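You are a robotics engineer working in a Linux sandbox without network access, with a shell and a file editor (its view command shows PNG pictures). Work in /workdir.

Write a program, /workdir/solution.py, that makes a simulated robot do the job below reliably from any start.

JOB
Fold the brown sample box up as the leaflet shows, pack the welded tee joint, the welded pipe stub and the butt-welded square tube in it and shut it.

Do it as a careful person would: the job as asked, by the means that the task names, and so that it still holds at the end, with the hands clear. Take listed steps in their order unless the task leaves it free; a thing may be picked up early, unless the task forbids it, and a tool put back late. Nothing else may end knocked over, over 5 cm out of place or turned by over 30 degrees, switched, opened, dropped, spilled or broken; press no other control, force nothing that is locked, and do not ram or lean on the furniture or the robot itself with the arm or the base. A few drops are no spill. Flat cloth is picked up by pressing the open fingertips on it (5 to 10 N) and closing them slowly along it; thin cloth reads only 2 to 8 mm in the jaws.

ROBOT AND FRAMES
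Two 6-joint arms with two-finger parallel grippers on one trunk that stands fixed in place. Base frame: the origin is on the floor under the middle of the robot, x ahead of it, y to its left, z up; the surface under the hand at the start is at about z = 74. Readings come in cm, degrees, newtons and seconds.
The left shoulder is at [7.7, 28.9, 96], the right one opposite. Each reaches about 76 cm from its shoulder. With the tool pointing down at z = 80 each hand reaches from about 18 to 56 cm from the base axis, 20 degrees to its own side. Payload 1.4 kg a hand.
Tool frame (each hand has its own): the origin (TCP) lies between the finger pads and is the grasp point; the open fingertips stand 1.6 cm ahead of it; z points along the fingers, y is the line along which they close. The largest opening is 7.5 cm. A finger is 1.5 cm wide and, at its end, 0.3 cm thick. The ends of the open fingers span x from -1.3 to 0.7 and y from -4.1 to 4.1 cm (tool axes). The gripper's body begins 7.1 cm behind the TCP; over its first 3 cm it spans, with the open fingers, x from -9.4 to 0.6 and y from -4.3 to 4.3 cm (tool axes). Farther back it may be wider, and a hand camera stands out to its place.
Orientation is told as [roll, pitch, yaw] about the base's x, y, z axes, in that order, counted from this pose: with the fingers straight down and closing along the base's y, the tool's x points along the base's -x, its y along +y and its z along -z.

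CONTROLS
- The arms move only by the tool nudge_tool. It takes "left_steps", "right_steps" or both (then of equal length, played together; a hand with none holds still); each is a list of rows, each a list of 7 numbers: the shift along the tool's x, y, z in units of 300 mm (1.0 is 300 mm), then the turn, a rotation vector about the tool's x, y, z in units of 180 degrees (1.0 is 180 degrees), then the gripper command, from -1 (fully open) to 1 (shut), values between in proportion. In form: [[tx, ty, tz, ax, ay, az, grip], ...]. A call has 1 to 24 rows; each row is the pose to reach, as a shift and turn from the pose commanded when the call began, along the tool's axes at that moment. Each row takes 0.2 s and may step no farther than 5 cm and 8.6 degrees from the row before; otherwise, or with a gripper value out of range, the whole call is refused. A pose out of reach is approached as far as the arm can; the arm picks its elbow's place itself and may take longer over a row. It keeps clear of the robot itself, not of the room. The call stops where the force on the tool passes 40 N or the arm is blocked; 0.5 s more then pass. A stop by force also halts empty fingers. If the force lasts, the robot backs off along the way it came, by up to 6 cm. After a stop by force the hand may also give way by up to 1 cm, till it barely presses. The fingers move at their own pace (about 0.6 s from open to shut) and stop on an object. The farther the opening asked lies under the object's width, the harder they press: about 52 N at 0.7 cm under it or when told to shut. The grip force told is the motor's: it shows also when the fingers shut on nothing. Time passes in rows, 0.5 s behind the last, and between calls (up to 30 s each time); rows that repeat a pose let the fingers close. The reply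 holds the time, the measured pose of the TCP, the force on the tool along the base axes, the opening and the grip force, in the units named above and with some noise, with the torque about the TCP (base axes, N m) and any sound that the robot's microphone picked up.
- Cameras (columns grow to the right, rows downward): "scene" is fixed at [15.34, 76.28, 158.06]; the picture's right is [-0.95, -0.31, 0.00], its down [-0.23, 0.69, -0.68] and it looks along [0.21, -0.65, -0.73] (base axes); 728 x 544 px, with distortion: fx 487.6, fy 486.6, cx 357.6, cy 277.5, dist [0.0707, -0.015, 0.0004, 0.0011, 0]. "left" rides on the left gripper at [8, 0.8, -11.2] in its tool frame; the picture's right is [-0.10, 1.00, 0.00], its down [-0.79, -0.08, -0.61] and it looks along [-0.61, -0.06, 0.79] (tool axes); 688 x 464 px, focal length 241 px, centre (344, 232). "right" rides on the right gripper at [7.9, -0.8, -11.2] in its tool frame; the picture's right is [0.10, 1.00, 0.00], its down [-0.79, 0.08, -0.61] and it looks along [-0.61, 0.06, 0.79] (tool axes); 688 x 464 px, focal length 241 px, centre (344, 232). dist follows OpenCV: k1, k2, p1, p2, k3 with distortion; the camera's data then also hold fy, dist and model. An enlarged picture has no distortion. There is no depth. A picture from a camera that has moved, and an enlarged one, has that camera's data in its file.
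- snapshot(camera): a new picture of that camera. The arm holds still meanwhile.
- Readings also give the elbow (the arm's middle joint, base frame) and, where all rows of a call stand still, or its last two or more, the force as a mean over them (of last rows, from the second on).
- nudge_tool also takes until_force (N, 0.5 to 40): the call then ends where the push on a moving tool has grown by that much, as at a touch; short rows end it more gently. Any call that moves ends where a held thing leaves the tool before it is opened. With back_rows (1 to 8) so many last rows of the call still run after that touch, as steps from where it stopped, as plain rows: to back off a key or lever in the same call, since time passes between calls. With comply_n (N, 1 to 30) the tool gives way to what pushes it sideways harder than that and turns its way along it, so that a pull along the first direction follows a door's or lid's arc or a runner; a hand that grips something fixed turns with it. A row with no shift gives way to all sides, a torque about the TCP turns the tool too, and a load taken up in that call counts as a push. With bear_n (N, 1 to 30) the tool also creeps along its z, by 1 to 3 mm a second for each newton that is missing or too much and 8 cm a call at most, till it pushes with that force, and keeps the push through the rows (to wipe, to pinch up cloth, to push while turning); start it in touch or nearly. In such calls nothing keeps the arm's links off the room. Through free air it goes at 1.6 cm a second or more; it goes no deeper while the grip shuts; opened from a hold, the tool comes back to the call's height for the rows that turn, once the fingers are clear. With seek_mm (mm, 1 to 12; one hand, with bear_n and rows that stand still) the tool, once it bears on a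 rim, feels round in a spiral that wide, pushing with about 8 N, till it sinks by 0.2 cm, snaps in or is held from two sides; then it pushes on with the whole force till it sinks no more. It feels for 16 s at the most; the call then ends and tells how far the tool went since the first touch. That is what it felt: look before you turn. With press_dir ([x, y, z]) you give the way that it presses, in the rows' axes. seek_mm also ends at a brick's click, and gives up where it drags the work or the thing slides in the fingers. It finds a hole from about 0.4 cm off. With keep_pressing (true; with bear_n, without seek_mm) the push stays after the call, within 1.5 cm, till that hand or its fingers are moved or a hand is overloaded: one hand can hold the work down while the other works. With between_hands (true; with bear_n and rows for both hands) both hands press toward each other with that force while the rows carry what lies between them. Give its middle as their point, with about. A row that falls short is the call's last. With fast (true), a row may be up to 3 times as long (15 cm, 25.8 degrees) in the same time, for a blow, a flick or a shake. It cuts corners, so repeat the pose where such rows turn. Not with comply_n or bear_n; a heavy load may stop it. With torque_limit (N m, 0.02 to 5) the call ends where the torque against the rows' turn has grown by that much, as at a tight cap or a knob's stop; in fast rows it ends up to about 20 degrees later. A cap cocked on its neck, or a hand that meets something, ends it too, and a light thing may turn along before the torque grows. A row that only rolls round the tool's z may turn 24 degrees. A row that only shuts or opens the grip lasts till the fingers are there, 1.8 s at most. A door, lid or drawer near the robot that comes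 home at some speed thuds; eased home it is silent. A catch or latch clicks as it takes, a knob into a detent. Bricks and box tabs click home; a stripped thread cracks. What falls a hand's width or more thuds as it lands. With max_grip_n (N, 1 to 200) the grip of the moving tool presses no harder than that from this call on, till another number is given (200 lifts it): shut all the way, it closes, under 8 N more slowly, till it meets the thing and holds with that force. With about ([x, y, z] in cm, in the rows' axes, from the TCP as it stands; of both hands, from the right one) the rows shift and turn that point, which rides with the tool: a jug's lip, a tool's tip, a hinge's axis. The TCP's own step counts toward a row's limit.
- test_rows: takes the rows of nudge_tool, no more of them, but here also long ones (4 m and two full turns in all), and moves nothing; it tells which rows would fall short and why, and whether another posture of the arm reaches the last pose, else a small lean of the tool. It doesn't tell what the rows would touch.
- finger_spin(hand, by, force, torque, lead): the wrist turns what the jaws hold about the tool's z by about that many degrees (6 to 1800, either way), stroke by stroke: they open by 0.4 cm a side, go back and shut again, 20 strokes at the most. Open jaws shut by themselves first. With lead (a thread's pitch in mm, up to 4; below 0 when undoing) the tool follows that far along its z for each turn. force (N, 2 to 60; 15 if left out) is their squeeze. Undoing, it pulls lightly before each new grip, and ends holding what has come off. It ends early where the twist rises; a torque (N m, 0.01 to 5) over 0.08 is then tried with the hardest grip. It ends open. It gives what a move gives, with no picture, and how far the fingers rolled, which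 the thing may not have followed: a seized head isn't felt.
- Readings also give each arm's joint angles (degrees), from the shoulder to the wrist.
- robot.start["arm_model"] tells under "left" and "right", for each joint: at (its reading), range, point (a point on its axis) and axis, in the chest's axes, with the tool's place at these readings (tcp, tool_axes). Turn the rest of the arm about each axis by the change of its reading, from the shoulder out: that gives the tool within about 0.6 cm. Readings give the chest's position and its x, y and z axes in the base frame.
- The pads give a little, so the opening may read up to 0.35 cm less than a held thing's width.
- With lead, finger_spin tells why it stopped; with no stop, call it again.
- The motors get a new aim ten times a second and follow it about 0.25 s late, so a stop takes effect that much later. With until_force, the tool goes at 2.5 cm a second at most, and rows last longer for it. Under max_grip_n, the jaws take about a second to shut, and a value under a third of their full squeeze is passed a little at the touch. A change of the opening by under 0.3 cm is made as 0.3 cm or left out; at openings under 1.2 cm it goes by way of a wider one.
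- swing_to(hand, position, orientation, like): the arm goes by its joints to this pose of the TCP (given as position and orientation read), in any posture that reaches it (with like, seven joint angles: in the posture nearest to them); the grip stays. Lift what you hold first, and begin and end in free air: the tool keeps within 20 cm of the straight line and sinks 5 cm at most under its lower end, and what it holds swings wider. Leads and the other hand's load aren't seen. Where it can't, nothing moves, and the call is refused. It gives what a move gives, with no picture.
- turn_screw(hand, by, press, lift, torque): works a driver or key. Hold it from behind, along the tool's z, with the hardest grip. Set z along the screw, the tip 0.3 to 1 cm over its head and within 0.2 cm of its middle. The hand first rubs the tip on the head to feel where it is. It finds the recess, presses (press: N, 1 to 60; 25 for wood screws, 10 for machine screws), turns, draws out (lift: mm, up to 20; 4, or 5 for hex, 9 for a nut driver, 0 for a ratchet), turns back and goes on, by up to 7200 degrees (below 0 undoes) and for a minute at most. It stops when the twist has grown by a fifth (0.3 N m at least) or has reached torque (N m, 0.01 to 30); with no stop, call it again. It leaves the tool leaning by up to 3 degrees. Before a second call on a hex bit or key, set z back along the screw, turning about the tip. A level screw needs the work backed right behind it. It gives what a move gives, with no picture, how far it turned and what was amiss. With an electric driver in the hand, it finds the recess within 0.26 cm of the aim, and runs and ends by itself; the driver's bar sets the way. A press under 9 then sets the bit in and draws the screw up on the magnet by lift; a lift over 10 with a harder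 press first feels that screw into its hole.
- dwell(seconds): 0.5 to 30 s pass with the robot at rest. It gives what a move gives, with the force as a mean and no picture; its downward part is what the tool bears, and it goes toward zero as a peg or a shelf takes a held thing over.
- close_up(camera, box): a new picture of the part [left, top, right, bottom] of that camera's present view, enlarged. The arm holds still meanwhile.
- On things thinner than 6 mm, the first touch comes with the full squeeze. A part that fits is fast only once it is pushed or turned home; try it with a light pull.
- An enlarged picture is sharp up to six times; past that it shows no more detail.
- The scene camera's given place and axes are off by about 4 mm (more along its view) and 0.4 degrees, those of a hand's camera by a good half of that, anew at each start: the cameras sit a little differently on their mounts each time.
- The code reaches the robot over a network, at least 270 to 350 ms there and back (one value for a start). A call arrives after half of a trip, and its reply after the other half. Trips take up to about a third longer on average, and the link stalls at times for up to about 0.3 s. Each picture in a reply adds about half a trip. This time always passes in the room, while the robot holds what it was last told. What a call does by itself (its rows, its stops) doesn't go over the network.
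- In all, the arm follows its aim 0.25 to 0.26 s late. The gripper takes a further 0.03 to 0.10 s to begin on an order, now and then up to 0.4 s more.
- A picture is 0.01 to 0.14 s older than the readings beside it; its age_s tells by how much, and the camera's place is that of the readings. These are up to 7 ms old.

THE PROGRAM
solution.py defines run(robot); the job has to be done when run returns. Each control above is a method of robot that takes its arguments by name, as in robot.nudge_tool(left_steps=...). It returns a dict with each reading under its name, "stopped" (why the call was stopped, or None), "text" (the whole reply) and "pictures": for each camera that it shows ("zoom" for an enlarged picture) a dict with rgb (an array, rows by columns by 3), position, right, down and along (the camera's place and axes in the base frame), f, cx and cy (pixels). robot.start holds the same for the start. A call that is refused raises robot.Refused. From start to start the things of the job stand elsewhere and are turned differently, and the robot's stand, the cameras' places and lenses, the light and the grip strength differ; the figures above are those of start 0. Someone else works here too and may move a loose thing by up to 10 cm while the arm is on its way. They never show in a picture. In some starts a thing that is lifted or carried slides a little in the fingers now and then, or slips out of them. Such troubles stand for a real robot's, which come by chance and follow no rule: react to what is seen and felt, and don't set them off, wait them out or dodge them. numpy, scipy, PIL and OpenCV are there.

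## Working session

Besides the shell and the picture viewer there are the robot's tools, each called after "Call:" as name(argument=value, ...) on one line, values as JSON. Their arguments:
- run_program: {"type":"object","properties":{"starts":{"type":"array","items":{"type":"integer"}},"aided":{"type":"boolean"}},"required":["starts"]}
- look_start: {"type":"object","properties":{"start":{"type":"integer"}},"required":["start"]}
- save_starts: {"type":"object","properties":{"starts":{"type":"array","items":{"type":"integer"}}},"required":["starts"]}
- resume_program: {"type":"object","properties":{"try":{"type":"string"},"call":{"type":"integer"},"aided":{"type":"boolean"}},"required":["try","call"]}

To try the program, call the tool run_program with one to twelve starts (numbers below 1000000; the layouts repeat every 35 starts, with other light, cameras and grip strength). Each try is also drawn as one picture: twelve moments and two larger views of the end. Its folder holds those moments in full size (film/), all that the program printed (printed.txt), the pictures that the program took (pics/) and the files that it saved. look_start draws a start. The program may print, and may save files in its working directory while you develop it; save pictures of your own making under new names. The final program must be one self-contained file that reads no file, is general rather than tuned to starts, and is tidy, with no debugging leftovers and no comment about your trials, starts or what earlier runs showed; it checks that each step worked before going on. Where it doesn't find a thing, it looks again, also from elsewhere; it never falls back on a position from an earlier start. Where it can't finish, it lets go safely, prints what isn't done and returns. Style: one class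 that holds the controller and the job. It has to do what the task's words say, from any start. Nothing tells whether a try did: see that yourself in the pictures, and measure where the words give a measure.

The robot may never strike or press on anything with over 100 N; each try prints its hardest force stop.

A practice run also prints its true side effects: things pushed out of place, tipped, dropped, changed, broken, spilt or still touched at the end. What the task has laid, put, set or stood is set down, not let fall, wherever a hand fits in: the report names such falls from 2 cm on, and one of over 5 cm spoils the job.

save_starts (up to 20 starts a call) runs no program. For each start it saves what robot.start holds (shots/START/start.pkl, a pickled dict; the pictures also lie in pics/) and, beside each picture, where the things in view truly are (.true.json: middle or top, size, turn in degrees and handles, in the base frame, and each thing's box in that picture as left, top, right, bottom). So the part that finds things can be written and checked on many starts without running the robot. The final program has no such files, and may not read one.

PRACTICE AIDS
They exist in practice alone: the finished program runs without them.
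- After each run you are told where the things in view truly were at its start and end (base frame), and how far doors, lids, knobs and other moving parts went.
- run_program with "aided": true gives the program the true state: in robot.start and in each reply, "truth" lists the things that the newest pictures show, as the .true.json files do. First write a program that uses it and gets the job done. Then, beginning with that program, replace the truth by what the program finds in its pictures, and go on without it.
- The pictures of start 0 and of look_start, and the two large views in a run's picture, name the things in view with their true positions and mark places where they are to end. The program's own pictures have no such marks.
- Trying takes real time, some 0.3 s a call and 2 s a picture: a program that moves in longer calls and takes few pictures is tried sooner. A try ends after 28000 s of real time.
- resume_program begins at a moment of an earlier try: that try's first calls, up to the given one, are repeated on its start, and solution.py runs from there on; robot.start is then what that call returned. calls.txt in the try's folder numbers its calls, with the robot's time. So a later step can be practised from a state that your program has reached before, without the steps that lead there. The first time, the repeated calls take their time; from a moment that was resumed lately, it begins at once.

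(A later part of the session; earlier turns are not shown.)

```bash
cd /workdir; cat src/a_head.py src/b_arm.py
```

```text
"""Fold a flat mailer box, pack three welded samples in it and shut it.

Lengths are in cm, angles in degrees, forces in N. The box's own axes are u
(from its left side to its right side) and v (from its front towards the lid).
"""
from itertools import product
from types import SimpleNamespace

import cv2
import numpy as np
from scipy.ndimage import gaussian_filter1d, map_coordinates
from scipy.spatial.transform import Rotation

HANDS = ('left', 'right')
OTHER = {'left': 'right', 'right': 'left'}
SIGN = {'left': 1, 'right': -1}
X, Y, Z = np.eye(3)
DOWN = np.diag([-1., 1., -1.])            # tool axes at roll, pitch and yaw 0
TIP = np.array([0, 0, 1.6])               # fingertips in the tool frame
PAD = np.array([-.3, 0, 1.6])             # middle of their ends
OPEN = 7.5
TABLE, CARD = 74., .3
PLAN_CORNER, PLAN_SIZE = (5, -55), (80, 130)               # the part of the bench that is mapped

UPPER_ARM, FOREARM = 26.4, np.hypot(24.5, 6)
JOINT_RANGE = np.array([[-148, 173], [-88, 118], [2, 175], [-88, 88], [2, 178], [-118, 118.]])
PARKED = {'left': (-35, -20, 100, 80, 90, 0), 'right': (0, -20, 100, 80, 90, 0)}
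HULL = np.array([[-.3, 3, 1, 1], [-.3, -3, 1, 1], [0, 3.2, -8.4, 1.4], [0, -3.2, -8.4, 1.4],
                 [-8.3, 3.2, -8, 1.6], [-8.3, -3.2, -8, 1.6], [8.6, 0, -12, 2.4],
                 [-4.4, 0, -16.6, 4.5]])                   # balls (x, y, z, radius) round a hand
JOINT_STIFFNESS = np.array([80, 80, 80, 10, 10, 10.])      # N m per radian


def vec(*values):
    return np.array(values, float)


def unit(v):
    return np.asarray(v, float) / np.linalg.norm(v)


def cos(angle):
    return np.cos(np.radians(angle))


def sin(angle):
    return np.sin(np.radians(angle))


def atan2(y, x):
    return np.degrees(np.arctan2(y, x))


def wrap(angle, period=360):
    return (angle + period / 2) % period - period / 2


def rot(axis, angle=1.):
    """Rotation by the vector axis * angle."""
    return cv2.Rodrigues(np.radians(np.asarray(axis, float) * angle))[0]


def rotvec(R):
    return Rotation.from_matrix(R).as_rotvec(degrees=True)


def tool_axes(z, x):
    """Tool orientation with the fingers along z and the camera towards x."""
    z = unit(z)
    x = unit(x - (x @ z) * z)
    return np.stack([x, np.cross(z, x), z], 1)


def steps(a, b, size):
    """Evenly spaced values after a, up to and with b."""
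    return np.linspace(a, b, int(abs(b - a) / size) + 2)[1:]


def blank_panels():
    """The die cut: name -> (parent, point on the crease, outward direction, outline)."""
    def both(half):
        return half + [(-u, v) for u, v in half[::-1]]

    def flip(outline, su, sv=1):
        return [(su * u, sv * v) for u, v in outline]

    side = [(10.15, -8.45), (15.45, -8.45), (15.45, 8.45), (10.15, 8.45)]
    ear = [(10.5, 8.32), (15.3, 8.32), (15.3, 12.3), (14.35, 14.3), (10.5, 14.3)]
    wing = [(9.7, 14.5), (10.7, 14.8), (11.55, 15.4), (12.4, 16.3), (13.25, 17.6),
            (14.2, 19.6), (14.2, 27.9), (9.7, 29.55)]
    panels = {
        'base': (None, (0, 0), (0, 0), both([(10.15, -8.65), (10.15, 8.65)])),
        'front wall': ('base', (0, -8.65), (0, -1), both([(10.2, -14.), (10.2, -8.65)])),
        'wall top': ('front wall', (0, -13.96), (0, -1), both([(9.85, -14.64), (9.85, -13.96)])),
        'inner wall': ('wall top', (0, -14.64), (0, -1), both([(9.6, -19.8), (9.85, -14.64)])),
        'back wall': ('base', (0, 8.65), (0, 1), both([(10.2, 8.65), (10.2, 14.)])),
        'lid': ('back wall', (0, 13.96), (0, 1), both([(9.7, 13.96), (9.7, 30.28)])),
        'lid flap': ('lid', (0, 30.28), (0, 1), both([(9.15, 30.28), (8.1, 34.8)]))}
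    for name, su in (('left', -1), ('right', 1)):
        panels[f'{name} side'] = ('base', (su * 10.15, 0), (su, 0), flip(side, su))
        for end, sv in (('front', -1), ('back', 1)):
            panels[f'{name} {end} ear'] = (f'{name} side', (su * 12.9, sv * 8.32), (0, sv),
                                           flip(ear, su, sv))
        panels[f'{name} lid wing'] = ('lid', (su * 9.7, 23.7), (su, 0), flip(wing, su))
    return panels


PANELS = blank_panels()
NAMES = list(PANELS)

# Layout of the estimated state: each arm's errors (6 joints, foot, camera mount),
# the scene camera's error, the box (x, y, yaw) and the angle of every crease.
ARM = {'left': np.arange(15), 'right': np.arange(15, 30)}
SCENE = np.arange(30, 36)
BOX = np.arange(36, 39)
CREASE = {name: 39 + i for i, name in enumerate(NAMES[1:])}
STATES = 39 + len(CREASE)


class Trouble(Exception):
    """A step did not work and cannot be made good."""


class BoxPacker:
    """The controller and the job."""

    def __init__(self, robot):
        self.robot = robot
        self.reply = start = robot.start
        self.command = {h: self.reading(h) for h in HANDS}
        self.jaws = {h: OPEN for h in HANDS}
        self.mount = {}
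        for h in HANDS:
            p, R = self.command[h]
            picture = start['pictures'][h]
            self.mount[h] = (R.T @ (picture['position'] - p), R.T @ self.camera_axes(picture))
        self.state = np.zeros(STATES)
        spread = np.full(STATES, .2)
        for h in HANDS:
            spread[ARM[h]] = [.7, .7, .7, 4, 2.5, 2.5, 1.8, .8, .8, .2, .2, .2, .25, .25, .25]
        spread[SCENE] = [.4, .4, .4, .35, .35, .35]
        self.covariance = np.diag(spread ** 2)
        self.leaflet, self.bench_edge, self.bench_end, self.parts = (57, 0, -15), 31, -38, []
        self.borders = [self.border(name) for name in NAMES]
        self.edges = self.edge_samples()
        self.carried_by = np.array([[self.hangs_on(a, b) for b in CREASE] for a in NAMES])

    # ------------------------------------------------------------------ kinematics

    @staticmethod
    def joints_for(hand, p, R):
        """Joint angles for tool poses, and how much reach is to spare."""
        s = SIGN[hand]
        x, y, z = np.moveaxis(p - R @ vec(4.4, 0, 16.63) - vec(6, 30 * s, 96), -1, 0)
        azimuth = atan2(y, x)
        ahead = cos(azimuth)[..., None] * R[..., 0, :] + sin(azimuth)[..., None] * R[..., 1, :]
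        aside = cos(azimuth)[..., None] * R[..., 1, :] - sin(azimuth)[..., None] * R[..., 0, :]
        pitch = atan2(ahead[..., 2], -R[..., 2, 2])
        sideways = atan2(aside[..., 2], np.hypot(ahead[..., 2], R[..., 2, 2]))
        out, up = np.hypot(x, y) - 2 - 7.4 * sin(pitch), z + 7.4 * cos(pitch)
        span = np.hypot(out, up)
        bend = np.degrees(np.arccos(np.clip(
            (span ** 2 - UPPER_ARM ** 2 - FOREARM ** 2) / (2 * UPPER_ARM * FOREARM), -1, 1)))
        shoulder = atan2(out, up) - atan2(FOREARM * sin(bend), UPPER_ARM + FOREARM * cos(bend))
        elbow = bend + atan2(6, 24.5)
        raised = cos(pitch) * R[..., 2, 0] - sin(pitch) * ahead[..., 0]
        roll = atan2(-cos(sideways) * aside[..., 0] - sin(sideways) * raised,
                     -cos(pitch) * ahead[..., 0] - sin(pitch) * R[..., 2, 0])
        q = np.stack([-s * azimuth, shoulder, elbow, 180 - pitch - shoulder - elbow,
                      90 + s * sideways, s * roll], -1)
        return q, UPPER_ARM + FOREARM - span

    @staticmethod
    def pose_for(hand, q):
        """Tool position and axes at these joint angles, with the joints' axes and places."""
        s = SIGN[hand]
        heading = rot(Z, -s * q[0])
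        foot = vec(6, 30 * s, 96)
        shoulder = foot + 2 * heading[:, 0]
        elbow = shoulder + heading @ rot(Y, q[1]) @ (UPPER_ARM * Z)
        knuckle = elbow + heading @ rot(Y, q[1] + q[2] - 90) @ vec(24.5, 0, 6)
        link = heading @ rot(Y, q[1] + q[2] + q[3] - 180)
        wrist = knuckle - 7.4 * link[:, 2]
        R = link @ rot(X, s * (q[4] - 90)) @ rot(Z, s * q[5]) @ DOWN
        axes = np.array([-s * Z, *[heading[:, 1]] * 3, s * link[:, 0], -s * R[:, 2]])
        places = np.array([foot, shoulder, elbow, knuckle, wrist, wrist])
        return wrist + 4.4 * R[:, 0] + 16.63 * R[:, 2], R, axes, places

    def reading(self, hand):
        angles = self.reply[f'{hand}_orientation']
        return (np.array(self.reply[f'{hand}_position']),
                Rotation.from_euler('xyz', angles, degrees=True).as_matrix() @ DOWN)

    def truly(self, hand, p, R, state=None):
        """Where the tool really is when it reads p and R."""
        errors = (self.state if state is None else state)[ARM[hand]]
        p, R, axes, places = self.pose_for(hand, self.joints_for(hand, p, R)[0] + errors[:6])
        return p + errors[6:9], R, axes, places + errors[6:9]

    def tool(self, hand):
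        return self.truly(hand, *self.reading(hand))[:2]

    def point(self, hand, at=TIP):
        p, R = self.tool(hand)
        return p + R @ at

    def width(self, hand):
        return self.reply[f'{hand}_gripper_width']

    def aim(self, hand, point, R, at=TIP, push=None):
        """The command that puts the tool's point `at` on `point`, pushing with force `push`."""
        errors = self.state[ARM[hand]]
        q, spare = self.joints_for(hand, point - R @ at - errors[6:9], R)
        if spare < 0:
            raise Trouble(f'the {hand} hand cannot reach {point.round()}')
        if push is not None:
            _, _, axes, places = self.pose_for(hand, q)
            torques = np.cross(axes, (point - errors[6:9] - places) / 100) @ push
            q = q + np.degrees(torques / JOINT_STIFFNESS)
        return self.pose_for(hand, q - errors[:6])[:2]

    def freedom(self, hand, p, R):
        """How far (degrees) a command is from the nearest joint limit."""
        q, spare = self.joints_for(hand, p, R)
        return min((q - JOINT_RANGE[:, 0]).min(), (JOINT_RANGE[:, 1] - q).min(), 8 * spare)

    def ease(self, hand, points, R):
        """Room (degrees; a cm counts four) that the arm has with its fingertips at these poses."""
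        errors = self.state[ARM[hand]]
        p = points - R @ PAD
        q, spare = self.joints_for(hand, p - errors[6:9], R)
        q = q - errors[:6]
        joints = np.minimum(q - JOINT_RANGE[:, 0], JOINT_RANGE[:, 1] - q).min(-1)
        balls = p[..., None, :] + HULL[:, :3] @ np.swapaxes(R, -1, -2)
        room = self.clearance(balls) - HULL[:, 3]
        bench = balls[..., 2:, 2] - HULL[2:, 3] - TABLE
        return np.min([joints, 8 * spare, 4 * room.min(-1), 4 * bench.min(-1)], 0)

    def clearance(self, points):
        """Distance from the robot's own platform, the leaflet and the wall."""
        x, y, z = np.moveaxis(points, -1, 0)
        platform = np.hypot(np.maximum(x - 15, 0), np.maximum(abs(z - 89) - 3, 0))
        foot, slope, right_end = self.leaflet
        leaflet = np.maximum(foot + slope * y + .25 * (z - TABLE) - x, right_end - y)
        return np.min([platform, leaflet, y - self.bench_end], 0)

    def body(self, hand, p, R, width):
        """Balls (x, y, z, radius) that cover the hand, then the arm."""
        balls = [(x, side * (width / 2 + (1.6 - z) * .12), z, r) for side in (-1, 1)
                 for z, xs, r in ((1., (-.3,), .5), (-.2, (-1.2, 0), .6),
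                                  (-1.6, (-2.3, -1.2, -.1), .75), (-3.1, (-3.4, -1.8, -.2), .9),
                                  (-4.7, (-4.7, -2.5, -.3), 1.05),
                                  (-6.3, (-8.3, -6.3, -4.3, -2.3, -.3), 1.2)) for x in xs]
        balls += [(x, y, -8.6, 1.5) for x in (-8, -4.4, -.8) for y in (-3, 0, 3)]
        balls += [(-4.4, 0, z, 3.3) for z in (-11, -14, -17)] + [(-8.8, 0, -11, 2)]
        balls += [(x, 0, -12, .9) for x in (0, 2, 4, 6)] + [(8.6, 0, -12, 2.4)]
        balls = np.array(balls)
        p, R, axes, (_, shoulder, elbow, knuckle, wrist, _) = self.truly(hand, p, R)
        balls[:, :3] = balls[:, :3] @ R.T + p
        out = SIGN[hand] * axes[4]
        arm = [(*(wrist + 6 * out), 3.6), (*(.6 * knuckle + .4 * wrist + 4 * out), 3.4)]
        arm += [(*(elbow + (knuckle - elbow) * t), 4.) for t in (1, .8, .6, .4, .2)]
        arm += [(*(shoulder + (elbow - shoulder) * t), 4.5) for t in (1, .8, .55, .3)]
        return np.vstack([balls, arm])

    @staticmethod
    def gap(a, b):
        return (np.linalg.norm(a[:, None, :3] - b[None, :, :3], axis=2)
                - a[:, None, 3] - b[None, :, 3]).min()

    # ------------------------------------------------------------------ motion

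    def call(self, name, **arguments):
        reply = getattr(self.robot, name)(**arguments)
        if 'left_position' in reply:
            self.reply = reply
        return reply

    def rows(self, hand, way, step, turn):
        """Cut a way of (position, axes[, opening]) commands into short rows."""
        rows = []
        (p0, R0), w0 = self.command[hand], self.jaws[hand]
        for p, R, *opening in way:
            w = opening[0] if opening else w0
            spin = rotvec(R0.T @ R)
            n = max(1, int(np.ceil(max(np.linalg.norm(p - p0) / step,
                                       np.linalg.norm(spin) / turn) - 1e-6)))
            rows += [(p0 + (p - p0) * t, R0 @ rot(spin, t), w0 + (w - w0) * t)
                     for t in np.arange(1, n + 1) / n]
            p0, R0, w0 = p, R, w
        return rows

    def move(self, ways, step=3., turn=7., hold=0, **options):
        """Play one way for each hand named. Returns why it was stopped, or None."""
        rows = {h: self.rows(h, way, step, turn) for h, way in ways.items()}
        n = max(map(len, rows.values())) + hold
        rows = {h: r + r[-1:] * (n - len(r)) for h, r in rows.items()}
        for first in range(0, n, 24):
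            arguments = dict(options)
            for h in rows:
                p0, R0 = self.command[h]
                arguments[f'{h}_steps'] = [
                    [*(R0.T @ (p - p0) / 30).tolist(), *(rotvec(R0.T @ R) / 180).tolist(),
                     float(np.clip(1 - 2 * w / OPEN, -1, 1))]
                    for p, R, w in rows[h][first:first + 24]]
            reply = self.call('nudge_tool', **arguments)
            for h in rows:
                *self.command[h], self.jaws[h] = rows[h][first:first + 24][-1]
            stopped = reply['stopped'] or ('out of reach' if 'out of reach' in reply['text'] else None)
            if stopped:
                for h in rows:
                    self.command[h] = self.reading(h)
                if 'held thing left' not in stopped:
                    return stopped
                row = first + int(stopped.split('row ')[1].split()[0]) - 1
                return self.move({h: r[row:] for h, r in rows.items()},
                                 max(step, 3), max(turn, 7), **options)
        return None

    def set_jaws(self, hand, width, hold=3, **options):
        return self.move({hand: [(*self.command[hand], width)]}, hold=hold, **options)

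    def by_joints(self, hand, start, goal):
        """Commands from one pose to another with all joints moving evenly."""
        a, b = self.joints_for(hand, *start)[0], self.joints_for(hand, *goal)[0]
        return [self.pose_for(hand, a + (b - a) * t)[:2]
                for t in steps(0, 1, 7 / max(1, abs((b - a) * [1.4, 1, 1, 1, 1, 1]).max()))]

    def park(self, hand):
        goal = self.pose_for(hand, PARKED[hand])[:2]
        if np.linalg.norm(self.command[hand][0] - goal[0]) > 3:
            self.travel(hand, goal, OPEN)

    def travel(self, hand, goal, width=None):
        """Rise above the box, cross over and come down on the command `goal`."""
        height = max(self.corners()[:, 2].max() + 2.5, TABLE + 6)

        def lifted(p, R):
            low = (lambda b: (b[:, 2] - b[:, 3]).min())(self.body(hand, p, R, OPEN))
            return p + Z * max(0, height - low), R

        start, over = lifted(*self.command[hand]), lifted(*goal)
        width = self.jaws[hand] if width is None else width
        way = [start] + [(*lifted(*pose), width) for pose in self.by_joints(hand, start, over)]
        if self.move({hand: way + [goal]}, step=4.5, turn=8.4, hold=1):
            raise Trouble(f'the {hand} arm was stopped on its way')

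    def settle(self, hand, goal):
        """Take out what the soft joints leave between the command and the reading."""
        p, R = self.reading(hand)
        command = self.command[hand]
        self.move({hand: [(command[0] + goal[0] - p, goal[1] @ R.T @ command[1])]}, hold=1)
```

```bash
cd /workdir; cat src/c_see.py src/d_find.py
```

```text
    # ------------------------------------------------------------------ model of the box

    @staticmethod
    def border(name):
        """Corners, sides and outward normals of a panel's outline."""
        corners = np.array(PANELS[name][3], float)
        sides = np.roll(corners, -1, 0) - corners
        normals = sides[:, ::-1] * [1, -1] / np.linalg.norm(sides, axis=1)[:, None]
        return corners, sides, normals * np.sign(((corners - corners.mean(0)) * normals).sum())

    def within(self, panel, uv):
        corners, _, normals = self.borders[panel]
        return (uv @ normals.T < (corners * normals).sum(1)).all(-1)

    @staticmethod
    def hangs_on(name, ancestor):
        while name not in (None, ancestor):
            name = PANELS[name][0]
        return name is not None

    def edge_samples(self):
        """Rows (panel, u, v, outward u, outward v) along all cut edges."""
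        samples = []
        for i, name in enumerate(NAMES):
            joined = [j for j, other in enumerate(NAMES)
                      if PANELS[other][0] == name or PANELS[name][0] == other]
            for corner, side, normal in zip(*self.borders[i]):
                n = max(1, int(np.linalg.norm(side) / .6))
                for uv in corner + side * ((np.arange(n) + .5) / n)[:, None]:
                    if any(self.within(j, uv + .15 * normal) for j in joined):
                        continue
                    if name == 'inner wall' and normal[1] < -.9 and 3.9 < abs(uv[0]) < 7.3:
                        uv = uv + .25 * normal
                    samples.append((i, *uv, *normal))
        samples += [(0, s * u, -8 - .2 * t, 0, t)
                    for s in (-1, 1) for t in (-1, 1) for u in np.linspace(4.2, 7, 5)]
        return np.array(samples)

    def frames(self, state=None):
        """For each panel, the rotation and shift from the flat blank to the base frame."""
        state = self.state if state is None else state
        x, y, yaw = state[BOX]
        turns, shifts = [rot(Z, yaw)], [vec(x, y, TABLE + CARD / 2)]
        for name in NAMES[1:]:
            parent, crease, (du, dv), _ = PANELS[name]
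            R, t = turns[NAMES.index(parent)], shifts[NAMES.index(parent)]
            fold, crease = rot((dv, -du, 0), state[CREASE[name]]), vec(*crease, 0)
            turns.append(R @ fold)
            shifts.append(R @ (crease - fold @ crease) + t)
        return np.array(turns), np.array(shifts)

    def on(self, name, u, v, w=0.):
        """Base-frame place of the blank's point (u, v), w over the panel's middle plane."""
        turns, shifts = self.frames()
        return turns[NAMES.index(name)] @ vec(u, v, w) + shifts[NAMES.index(name)]

    def corners(self, state=None):
        return np.vstack([corners @ R[:, :2].T + t
                          for (corners, _, _), R, t in zip(self.borders, *self.frames(state))])

    def angle(self, name):
        return self.state[CREASE[name]]

    def expect(self, index, spread, value=None):
        """Forget what was known of some states, after the hands have moved them."""
        index = np.atleast_1d(index)
        self.covariance[index, :] = self.covariance[:, index] = 0
        self.covariance[index, index] = np.square(spread)
        if value is not None:
            self.state[index] = value

    def crossings(self, frames, eye, points):
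        """For each panel, how far along eye -> point (1 at the point) the ray meets it."""
        found = np.full((len(NAMES), len(points)), np.inf)
        for i, (R, t) in enumerate(zip(*frames)):
            start, along = (eye - t) @ R, (points - eye) @ R
            s = -start[2] / np.where(abs(along[:, 2]) < 1e-9, 1e-9, along[:, 2])
            met = (s > 0) & self.within(i, start[:2] + along[:, :2] * s[:, None])
            found[i, met] = s[met]
        return found

    # ------------------------------------------------------------------ cameras

    @staticmethod
    def camera_axes(picture):
        return np.stack([picture['right'], picture['down'], picture['along']], 1)

    def camera(self, view, state=None):
        """The view with its camera's true place; 'twists' tells how each state moves that."""
        state = self.state if state is None else state
        name, twists = view['name'], np.zeros((STATES, 6))
        if name == 'scene':
            eye = view['position'] + state[SCENE[:3]]
            axes = rot(state[SCENE[3:]]) @ self.camera_axes(view)
            twists[SCENE] = self.free_twists(np.eye(3), eye)
        else:
            offset, mount = self.mount[name]
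            R = Rotation.from_matrix(self.camera_axes(view) @ mount.T).as_matrix()
            p, R, joints, places = self.truly(name, view['position'] - R @ offset, R, state)
            errors = state[ARM[name]]
            eye, axes = p + R @ (offset + errors[9:12]), R @ rot(errors[12:]) @ mount
            twists[ARM[name]] = np.vstack([self.twist(joints, places), np.eye(3, 6),
                                           self.free_twists(R.T, eye)])
            view = {**view, 'tool': (p, R)}
        return {**view, 'eye': eye, 'axes': axes, 'twists': twists}

    @staticmethod
    def twist(axis, through):
        """Velocity at the origin and spin of a turn by one degree."""
        return np.radians(np.concatenate([np.cross(through, axis), axis], -1))

    def free_twists(self, axes, centre):
        return np.vstack([np.c_[axes, np.zeros((3, 3))], self.twist(axes, centre)])

    @staticmethod
    def project(cam, points):
        local = (points - cam['eye']) @ cam['axes']
        x, y = local[..., 0] / local[..., 2], local[..., 1] / local[..., 2]
        if 'dist' in cam:
            k1, k2, p1, p2, k3 = cam['dist']
            r2 = x * x + y * y
            gain = 1 + r2 * (k1 + r2 * (k2 + r2 * k3))
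            x, y = (x * gain + 2 * p1 * x * y + p2 * (r2 + 2 * x * x),
                    y * gain + 2 * p2 * x * y + p1 * (r2 + 2 * y * y))
        return np.stack([cam['f'] * x + cam['cx'], cam.get('fy', cam['f']) * y + cam['cy']], -1)

    @staticmethod
    def rays(cam, pixels):
        xy = (pixels - vec(cam['cx'], cam['cy'])) / vec(cam['f'], cam.get('fy', cam['f']))
        if 'dist' in cam:
            xy = cv2.undistortPoints(xy.reshape(-1, 1, 2), np.eye(3),
                                     vec(*cam['dist'])).reshape(xy.shape)
        return xy @ cam['axes'][:, :2].T + cam['axes'][:, 2]

    def ground(self, cam, pixels, z=TABLE):
        rays = self.rays(cam, pixels)
        return cam['eye'] + rays * (z - cam['eye'][2]) / np.minimum(rays[..., 2:], -1e-3)

    @staticmethod
    def sample(image, pixels):
        return map_coordinates(image, [pixels[..., 1] - .5, pixels[..., 0] - .5],
                               order=1, mode='nearest')

    def view(self, name, picture):
        """A picture with 'light' (log of red) and 'tone' (0 on card, -1 on the blue bench)."""
        view = {**picture, 'name': name, 'position': np.array(picture['position'])}
        rgb = cv2.GaussianBlur(picture['rgb'].astype(np.float32), (0, 0), .7) + 4
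        warmth = cv2.GaussianBlur(np.log(rgb[..., 0] / rgb[..., 2]), (0, 0), .8)
        pixels = np.stack(np.meshgrid(np.arange(2., rgb.shape[1], 4),
                                      np.arange(2., rgb.shape[0], 4)), -1)
        spots = self.ground(self.camera(view), pixels)
        bench = ((abs(spots[..., 0] - 45) < 30) & (abs(spots[..., 1] - 15) < 55)
                 & (rgb[2::4, 2::4].mean(2) > 55))
        counts = np.histogram(warmth[2::4, 2::4][bench], 200, (-.7, 1.3))[0]
        counts = gaussian_filter1d(counts.astype(float), 3) + 1
        pairs = counts[94:164] * gaussian_filter1d(counts, 4)[30:100]
        card = .245 + np.argmax(pairs) / 100
        return {**view, 'light': np.log(rgb[..., 0]), 'tone': (warmth - card) / .64}

    def snapshot(self, name):
        return self.view(name, self.call('snapshot', camera=name)['pictures'][name])

    # ------------------------------------------------------------------ fitting the model

    def placed(self, frames, edges, eye):
        """Edge samples on the face turned to the eye: points, outward and face normals."""
        turns, shifts = (part[edges[:, 0].astype(int)] for part in frames)
        points = np.einsum('nij,nj->ni', turns[:, :, :2], edges[:, 1:3]) + shifts
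        faces = turns[:, :, 2] * np.sign(((eye - points) * turns[:, :, 2]).sum(1))[:, None]
        return points + faces * CARD / 2, np.einsum('nij,nj->ni', turns[:, :, :2], edges[:, 3:]), faces

    def visible_edges(self, cam, frames, edges):
        """The samples in sight: rows, pixels, image normals, edge widths, and if card is behind."""
        points, outward, faces = self.placed(frames, edges, cam['eye'])
        depth = (points - cam['eye']) @ cam['axes'][:, 2]
        edges, points, outward, faces, depth = (
            a[depth > 4] for a in (edges, points, outward, faces, depth))
        pixels = self.project(cam, points)
        along = self.project(cam, points + .1 * np.cross(faces, outward)) - pixels
        normals = along[:, ::-1] * [1, -1] / np.linalg.norm(along, axis=1)[:, None]
        out = 10 * ((self.project(cam, points + .1 * outward) - pixels) * normals).sum(1)
        normals *= np.sign(out)[:, None]
        nearer = self.crossings(frames, cam['eye'], points - .1 * outward)
        nearer[edges[:, 0].astype(int), np.arange(len(edges))] = np.inf
        keep = ((pixels > 4).all(1) & (pixels < vec(*cam['light'].shape[::-1]) - 4).all(1)
                & (abs(out) > 1.2) & ~(nearer < 1 - .25 / depth).any(0))
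        edges, pixels, normals = edges[keep], pixels[keep], normals[keep]
        thick = np.maximum(3, CARD * cam['f'] / depth[keep]) + 1
        if not len(edges):
            return edges, pixels, normals, thick, np.zeros(0, bool)
        beyond = cam['eye'] + self.rays(cam, pixels + normals * (thick[:, None] + 1))
        return edges, pixels, normals, thick, np.isfinite(self.crossings(frames, cam['eye'], beyond)).any(0)

    def evidence(self, cam, pixels, normals, thick, on_card, offsets, sure):
        """How much the picture looks like a cut edge at these offsets along the normals."""
        def line(image, shift):
            reach = offsets + np.reshape(shift, (-1, 1))
            return self.sample(cam[image], pixels[:, None] + normals[:, None] * reach[..., None])

        drop = line('light', -.75) - line('light', .75)
        card, beyond = line('tone', -3) > -.3, line('tone', thick)
        bright = line('light', thick) - line('light', -3) > -.55
        free = card & ((beyond < -.75) | (sure & bright & (beyond < -.3)))
        outline = free * (np.maximum(drop, 0) + .3 * (line('tone', -1) - line('tone', 1)))
        overlap = (card & (beyond > -.3) & sure) * np.maximum(drop, -.6 * drop)
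        return np.where(on_card[:, None], overlap, outline)

    def slopes(self, cam, frames, edges, points, normals):
        """How the samples move along their image normals with each state and with the camera."""
        local = (points - cam['eye']) @ cam['axes']
        pull = np.c_[normals, -(normals * local[:, :2]).sum(1) / local[:, 2]]
        pull = cam['f'] / local[:, 2:] * pull @ cam['axes'].T
        wrench = np.c_[pull, np.cross(points, pull)]
        turns, shifts = frames
        slopes = -wrench @ cam['twists'].T
        slopes[:, BOX] = wrench @ self.free_twists(np.eye(3), shifts[0])[[0, 1, 5]].T
        hinges = np.array([self.twist(R @ vec(dv, -du, 0), R @ vec(*crease, 0) + t)
                           for R, t, (_, crease, (du, dv), _) in zip(turns, shifts, PANELS.values())])
        slopes[:, BOX[-1] + 1:] = wrench @ hinges[1:].T * self.carried_by[edges[:, 0].astype(int)]
        return np.c_[slopes, -wrench @ self.free_twists(np.eye(3), cam['eye']).T]

    def fit(self, view, state, covariance):
        """Pull the model's edges onto the picture's. Returns state, covariance, matches, share."""
        shake = np.square([.05, .05, .05, .15, .15, .15]) * (.1 if view['name'] == 'scene' else 1)
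        prior = np.diag(np.r_[np.zeros(STATES), shake])
        prior[:STATES, :STATES] = covariance
        stiffness, known = np.linalg.inv(prior), prior
        mean = guess = np.r_[state, np.zeros(6)]

        def model():
            cam = self.camera(view, guess)
            cam.update(eye=cam['eye'] + guess[-6:-3], axes=rot(guess[-3:]) @ cam['axes'])
            return cam, self.frames(guess)

        for doubt in (1, .5, .25, .1, .03, .01, 0, 0):
            cam, frames = model()
            edges, pixels, normals, thick, on_card = self.visible_edges(cam, frames, self.edges)
            if len(edges) < 10:
                return state, covariance, 0, 0.
            J = self.slopes(cam, frames, edges, self.placed(frames, edges, cam['eye'])[0], normals)
            reach = np.minimum(2 + 2.5 * np.sqrt((J @ (known + doubt ** 2 * prior) * J).sum(1)), 45)
            offsets = reach[:, None] * np.linspace(-1, 1, int(np.clip(3 * reach.max(), 11, 91)))
            score = self.evidence(cam, pixels, normals, thick, on_card, offsets, reach[:, None] < 8)
            near = np.minimum(score, .3 + .2 * score) * (1 - .5 * (offsets / reach[:, None]) ** 2)
            found = offsets[np.arange(len(edges)), np.argmax(near, 1)]
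            offsets = found[:, None] + np.linspace(-1, 1, 9)
            score = self.evidence(cam, pixels, normals, thick, on_card, offsets, reach[:, None] < 8)
            peak = np.maximum(score - .8 * score.max(1)[:, None], 1e-9)
            targets = pixels + normals * ((offsets * peak).sum(1) / peak.sum(1))[:, None]
            trust = (score.max(1) > .05) * np.clip(score.max(1) / .2, 0, 1) * np.where(on_card, .5, 1)
            for narrowing in (2, 4, 6):
                points = self.placed(frames, edges, cam['eye'])[0]
                miss = ((self.project(cam, points) - targets) * normals).sum(1)
                J = self.slopes(cam, frames, edges, points, normals)
                scale = np.maximum(.8, reach / narrowing)
                weight = trust / (1 + (miss / scale) ** 2) ** 2 / (2 * scale) ** 2
                known = np.linalg.inv(stiffness + J.T @ (J * weight[:, None]))
                guess = guess - known @ (J.T @ (weight * miss) + stiffness @ (guess - mean))
                cam, frames = model()
        matches = int(((trust > 0) & (abs(miss) < 1.3)).sum())
        return guess[:STATES], known[:STATES, :STATES], matches, self.agreement(cam, frames)

    def outline(self, cam, frames, shrink=1):
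        """Mask of the pixels that the model's card covers."""
        mask = np.zeros(cam['light'][::shrink, ::shrink].shape, np.uint8)
        for (corners, _, _), R, t in zip(self.borders, *frames):
            ring = corners @ R[:, :2].T + t
            ring = (ring[:, None] + (np.roll(ring, -1, 0) - ring)[:, None]
                    * np.arange(0, 1, .1)[:, None]).reshape(-1, 3)
            ring = ring[(ring - cam['eye']) @ cam['axes'][:, 2] > 2]
            if len(ring) > 2:
                pixels = (self.project(cam, ring) - .5) / shrink
                cv2.fillPoly(mask, [np.round(16 * pixels).astype(np.int32)], 1, shift=4)
        return mask

    def agreement(self, cam, frames):
        """The share of the bands just inside and outside the outline that look as they should."""
        mask = self.outline(cam, frames)
        inner = cv2.erode(mask, np.ones((5, 5))) - cv2.erode(mask, np.ones((13, 13)))
        outer = cv2.dilate(mask, np.ones((17, 17))) - cv2.dilate(mask, np.ones((9, 9)))
        card, bench = (cam['tone'] > -.2) & (cam['light'] > 4.3), cam['tone'] < -.8
        right = card[inner > 0].sum() + bench[outer > 0].sum()
        return right / (1 + right + bench[inner > 0].sum() + card[outer > 0].sum())

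    # ------------------------------------------------------------------ looking

    def find_fingertips(self, view):
        """Correct the hand camera's mount by where the fingertips show in its picture."""
        hand = view['name']
        depth = np.linspace(.15, 2, 8)
        ridge = np.c_[.45 + 0 * depth, .3 + .23 * depth, 1.6 - depth]
        end = np.c_[np.linspace(.3, -.8, 8), np.zeros(8), np.full(8, 1.6)]
        cap = np.c_[np.full(4, .5), np.linspace(.05, .25, 4), np.full(4, 1.55)]
        shifts = np.stack(np.meshgrid(*[np.arange(-13, 13.1, .5)] * 2), -1).reshape(-1, 2)
        for side in (-1, 1):
            cam = self.camera(view)
            p, R = cam['tool']
            lines = [p + (line + Y * self.width(hand) / 2) * [1, side, 1] @ R.T
                     for line in (ridge, end, cap)]
            lines = [self.project(cam, line) for line in lines]
            middle = np.vstack(lines[:2]).mean(0)
            normals = [unit((line[-1] - line[0])[::-1] * [1, -1]) for line in lines]
            normals = np.vstack([[n * np.sign(n @ (line.mean(0) - middle))] * len(line)
                                 for n, line in zip(normals, lines)])
            pixels = np.vstack(lines) + shifts[:, None]
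            contrast = (self.sample(cam['light'], pixels + normals)
                        - self.sample(cam['light'], pixels - normals))
            best = np.argmax(np.minimum(contrast, .3 + .3 * contrast).sum(1))
            if np.percentile(contrast[best], 20) < .12:
                continue
            tips = np.tile(p + R @ vec(.5, side * self.width(hand) / 2, 1.6), (2, 1))
            slopes = self.slopes(cam, self.frames(), np.zeros((2, 5)), tips, np.eye(2))
            J = np.zeros((2, STATES))
            J[:, ARM[hand][9:]] = slopes[:, ARM[hand][9:]]
            gain = self.covariance @ J.T @ np.linalg.inv(J @ self.covariance @ J.T + .5 * np.eye(2))
            self.state = self.state + gain @ shifts[best]
            self.covariance = self.covariance - gain @ J @ self.covariance

    def top_view(self, cam, image, z=TABLE):
        """The image laid on the bench, one pixel to a cm, with PLAN_CORNER at index (0, 0)."""
        x, y = np.meshgrid(*map(np.arange, PLAN_SIZE), indexing='ij')
        points = np.stack([x, y, 0 * x], -1) + vec(*PLAN_CORNER, z)
        local = (points - cam['eye']) @ cam['axes']
        pixels = self.project(cam, points)
        seen = ((local[..., 2] > .5 * np.linalg.norm(local, axis=-1)) & (pixels > 0).all(-1)
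                & (pixels < image.shape[::-1]).all(-1))
        return seen * self.sample(image, np.nan_to_num(pixels))

    def search_blank(self, views):
        """Try the card's shape at every place and heading on the bench."""
        votes = 0
        for cam in map(self.camera, views):
            card = (abs(cam['tone']) < .15) & (cam['light'] > 4.4)
            votes = votes + self.top_view(cam, card - 2. * (cam['tone'] < -.8))
        votes = cv2.copyMakeBorder(np.float32(np.clip(votes, -2, 1.5)), *[40] * 4, cv2.BORDER_CONSTANT)
        uv = np.stack(np.meshgrid(*[np.arange(-40., 41)] * 2, indexing='ij'), -1)
        best = (-np.inf,)
        for yaw in range(-180, 180, 3):
            shape = np.any([self.within(i, uv @ rot(Z, yaw)[:2, :2]) for i in range(len(NAMES))], 0)
            shape = np.float32(shape)
            shape = 1.5 * shape - .5 * cv2.dilate(shape, np.ones((7, 7)))
            _, score, _, (j, i) = cv2.minMaxLoc(cv2.matchTemplate(votes, shape, cv2.TM_CCORR))
            best = max(best, (score, i + PLAN_CORNER[0], j + PLAN_CORNER[1], yaw))
        self.expect(BOX, [1.5, 1.5, 4], best[1:])

    def absorb(self, view):
        """Fit the model to a picture, and keep the result if the picture bears it out."""
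        state, covariance, matches, agreement = self.fit(view, self.state, self.covariance)
        good = matches >= 40 and agreement > .97
        if good:
            self.state, self.covariance = state, covariance
        return good

    def find_blank(self, views):
        self.search_blank(views)
        return sum(self.absorb(view) for view in views) >= 2
```

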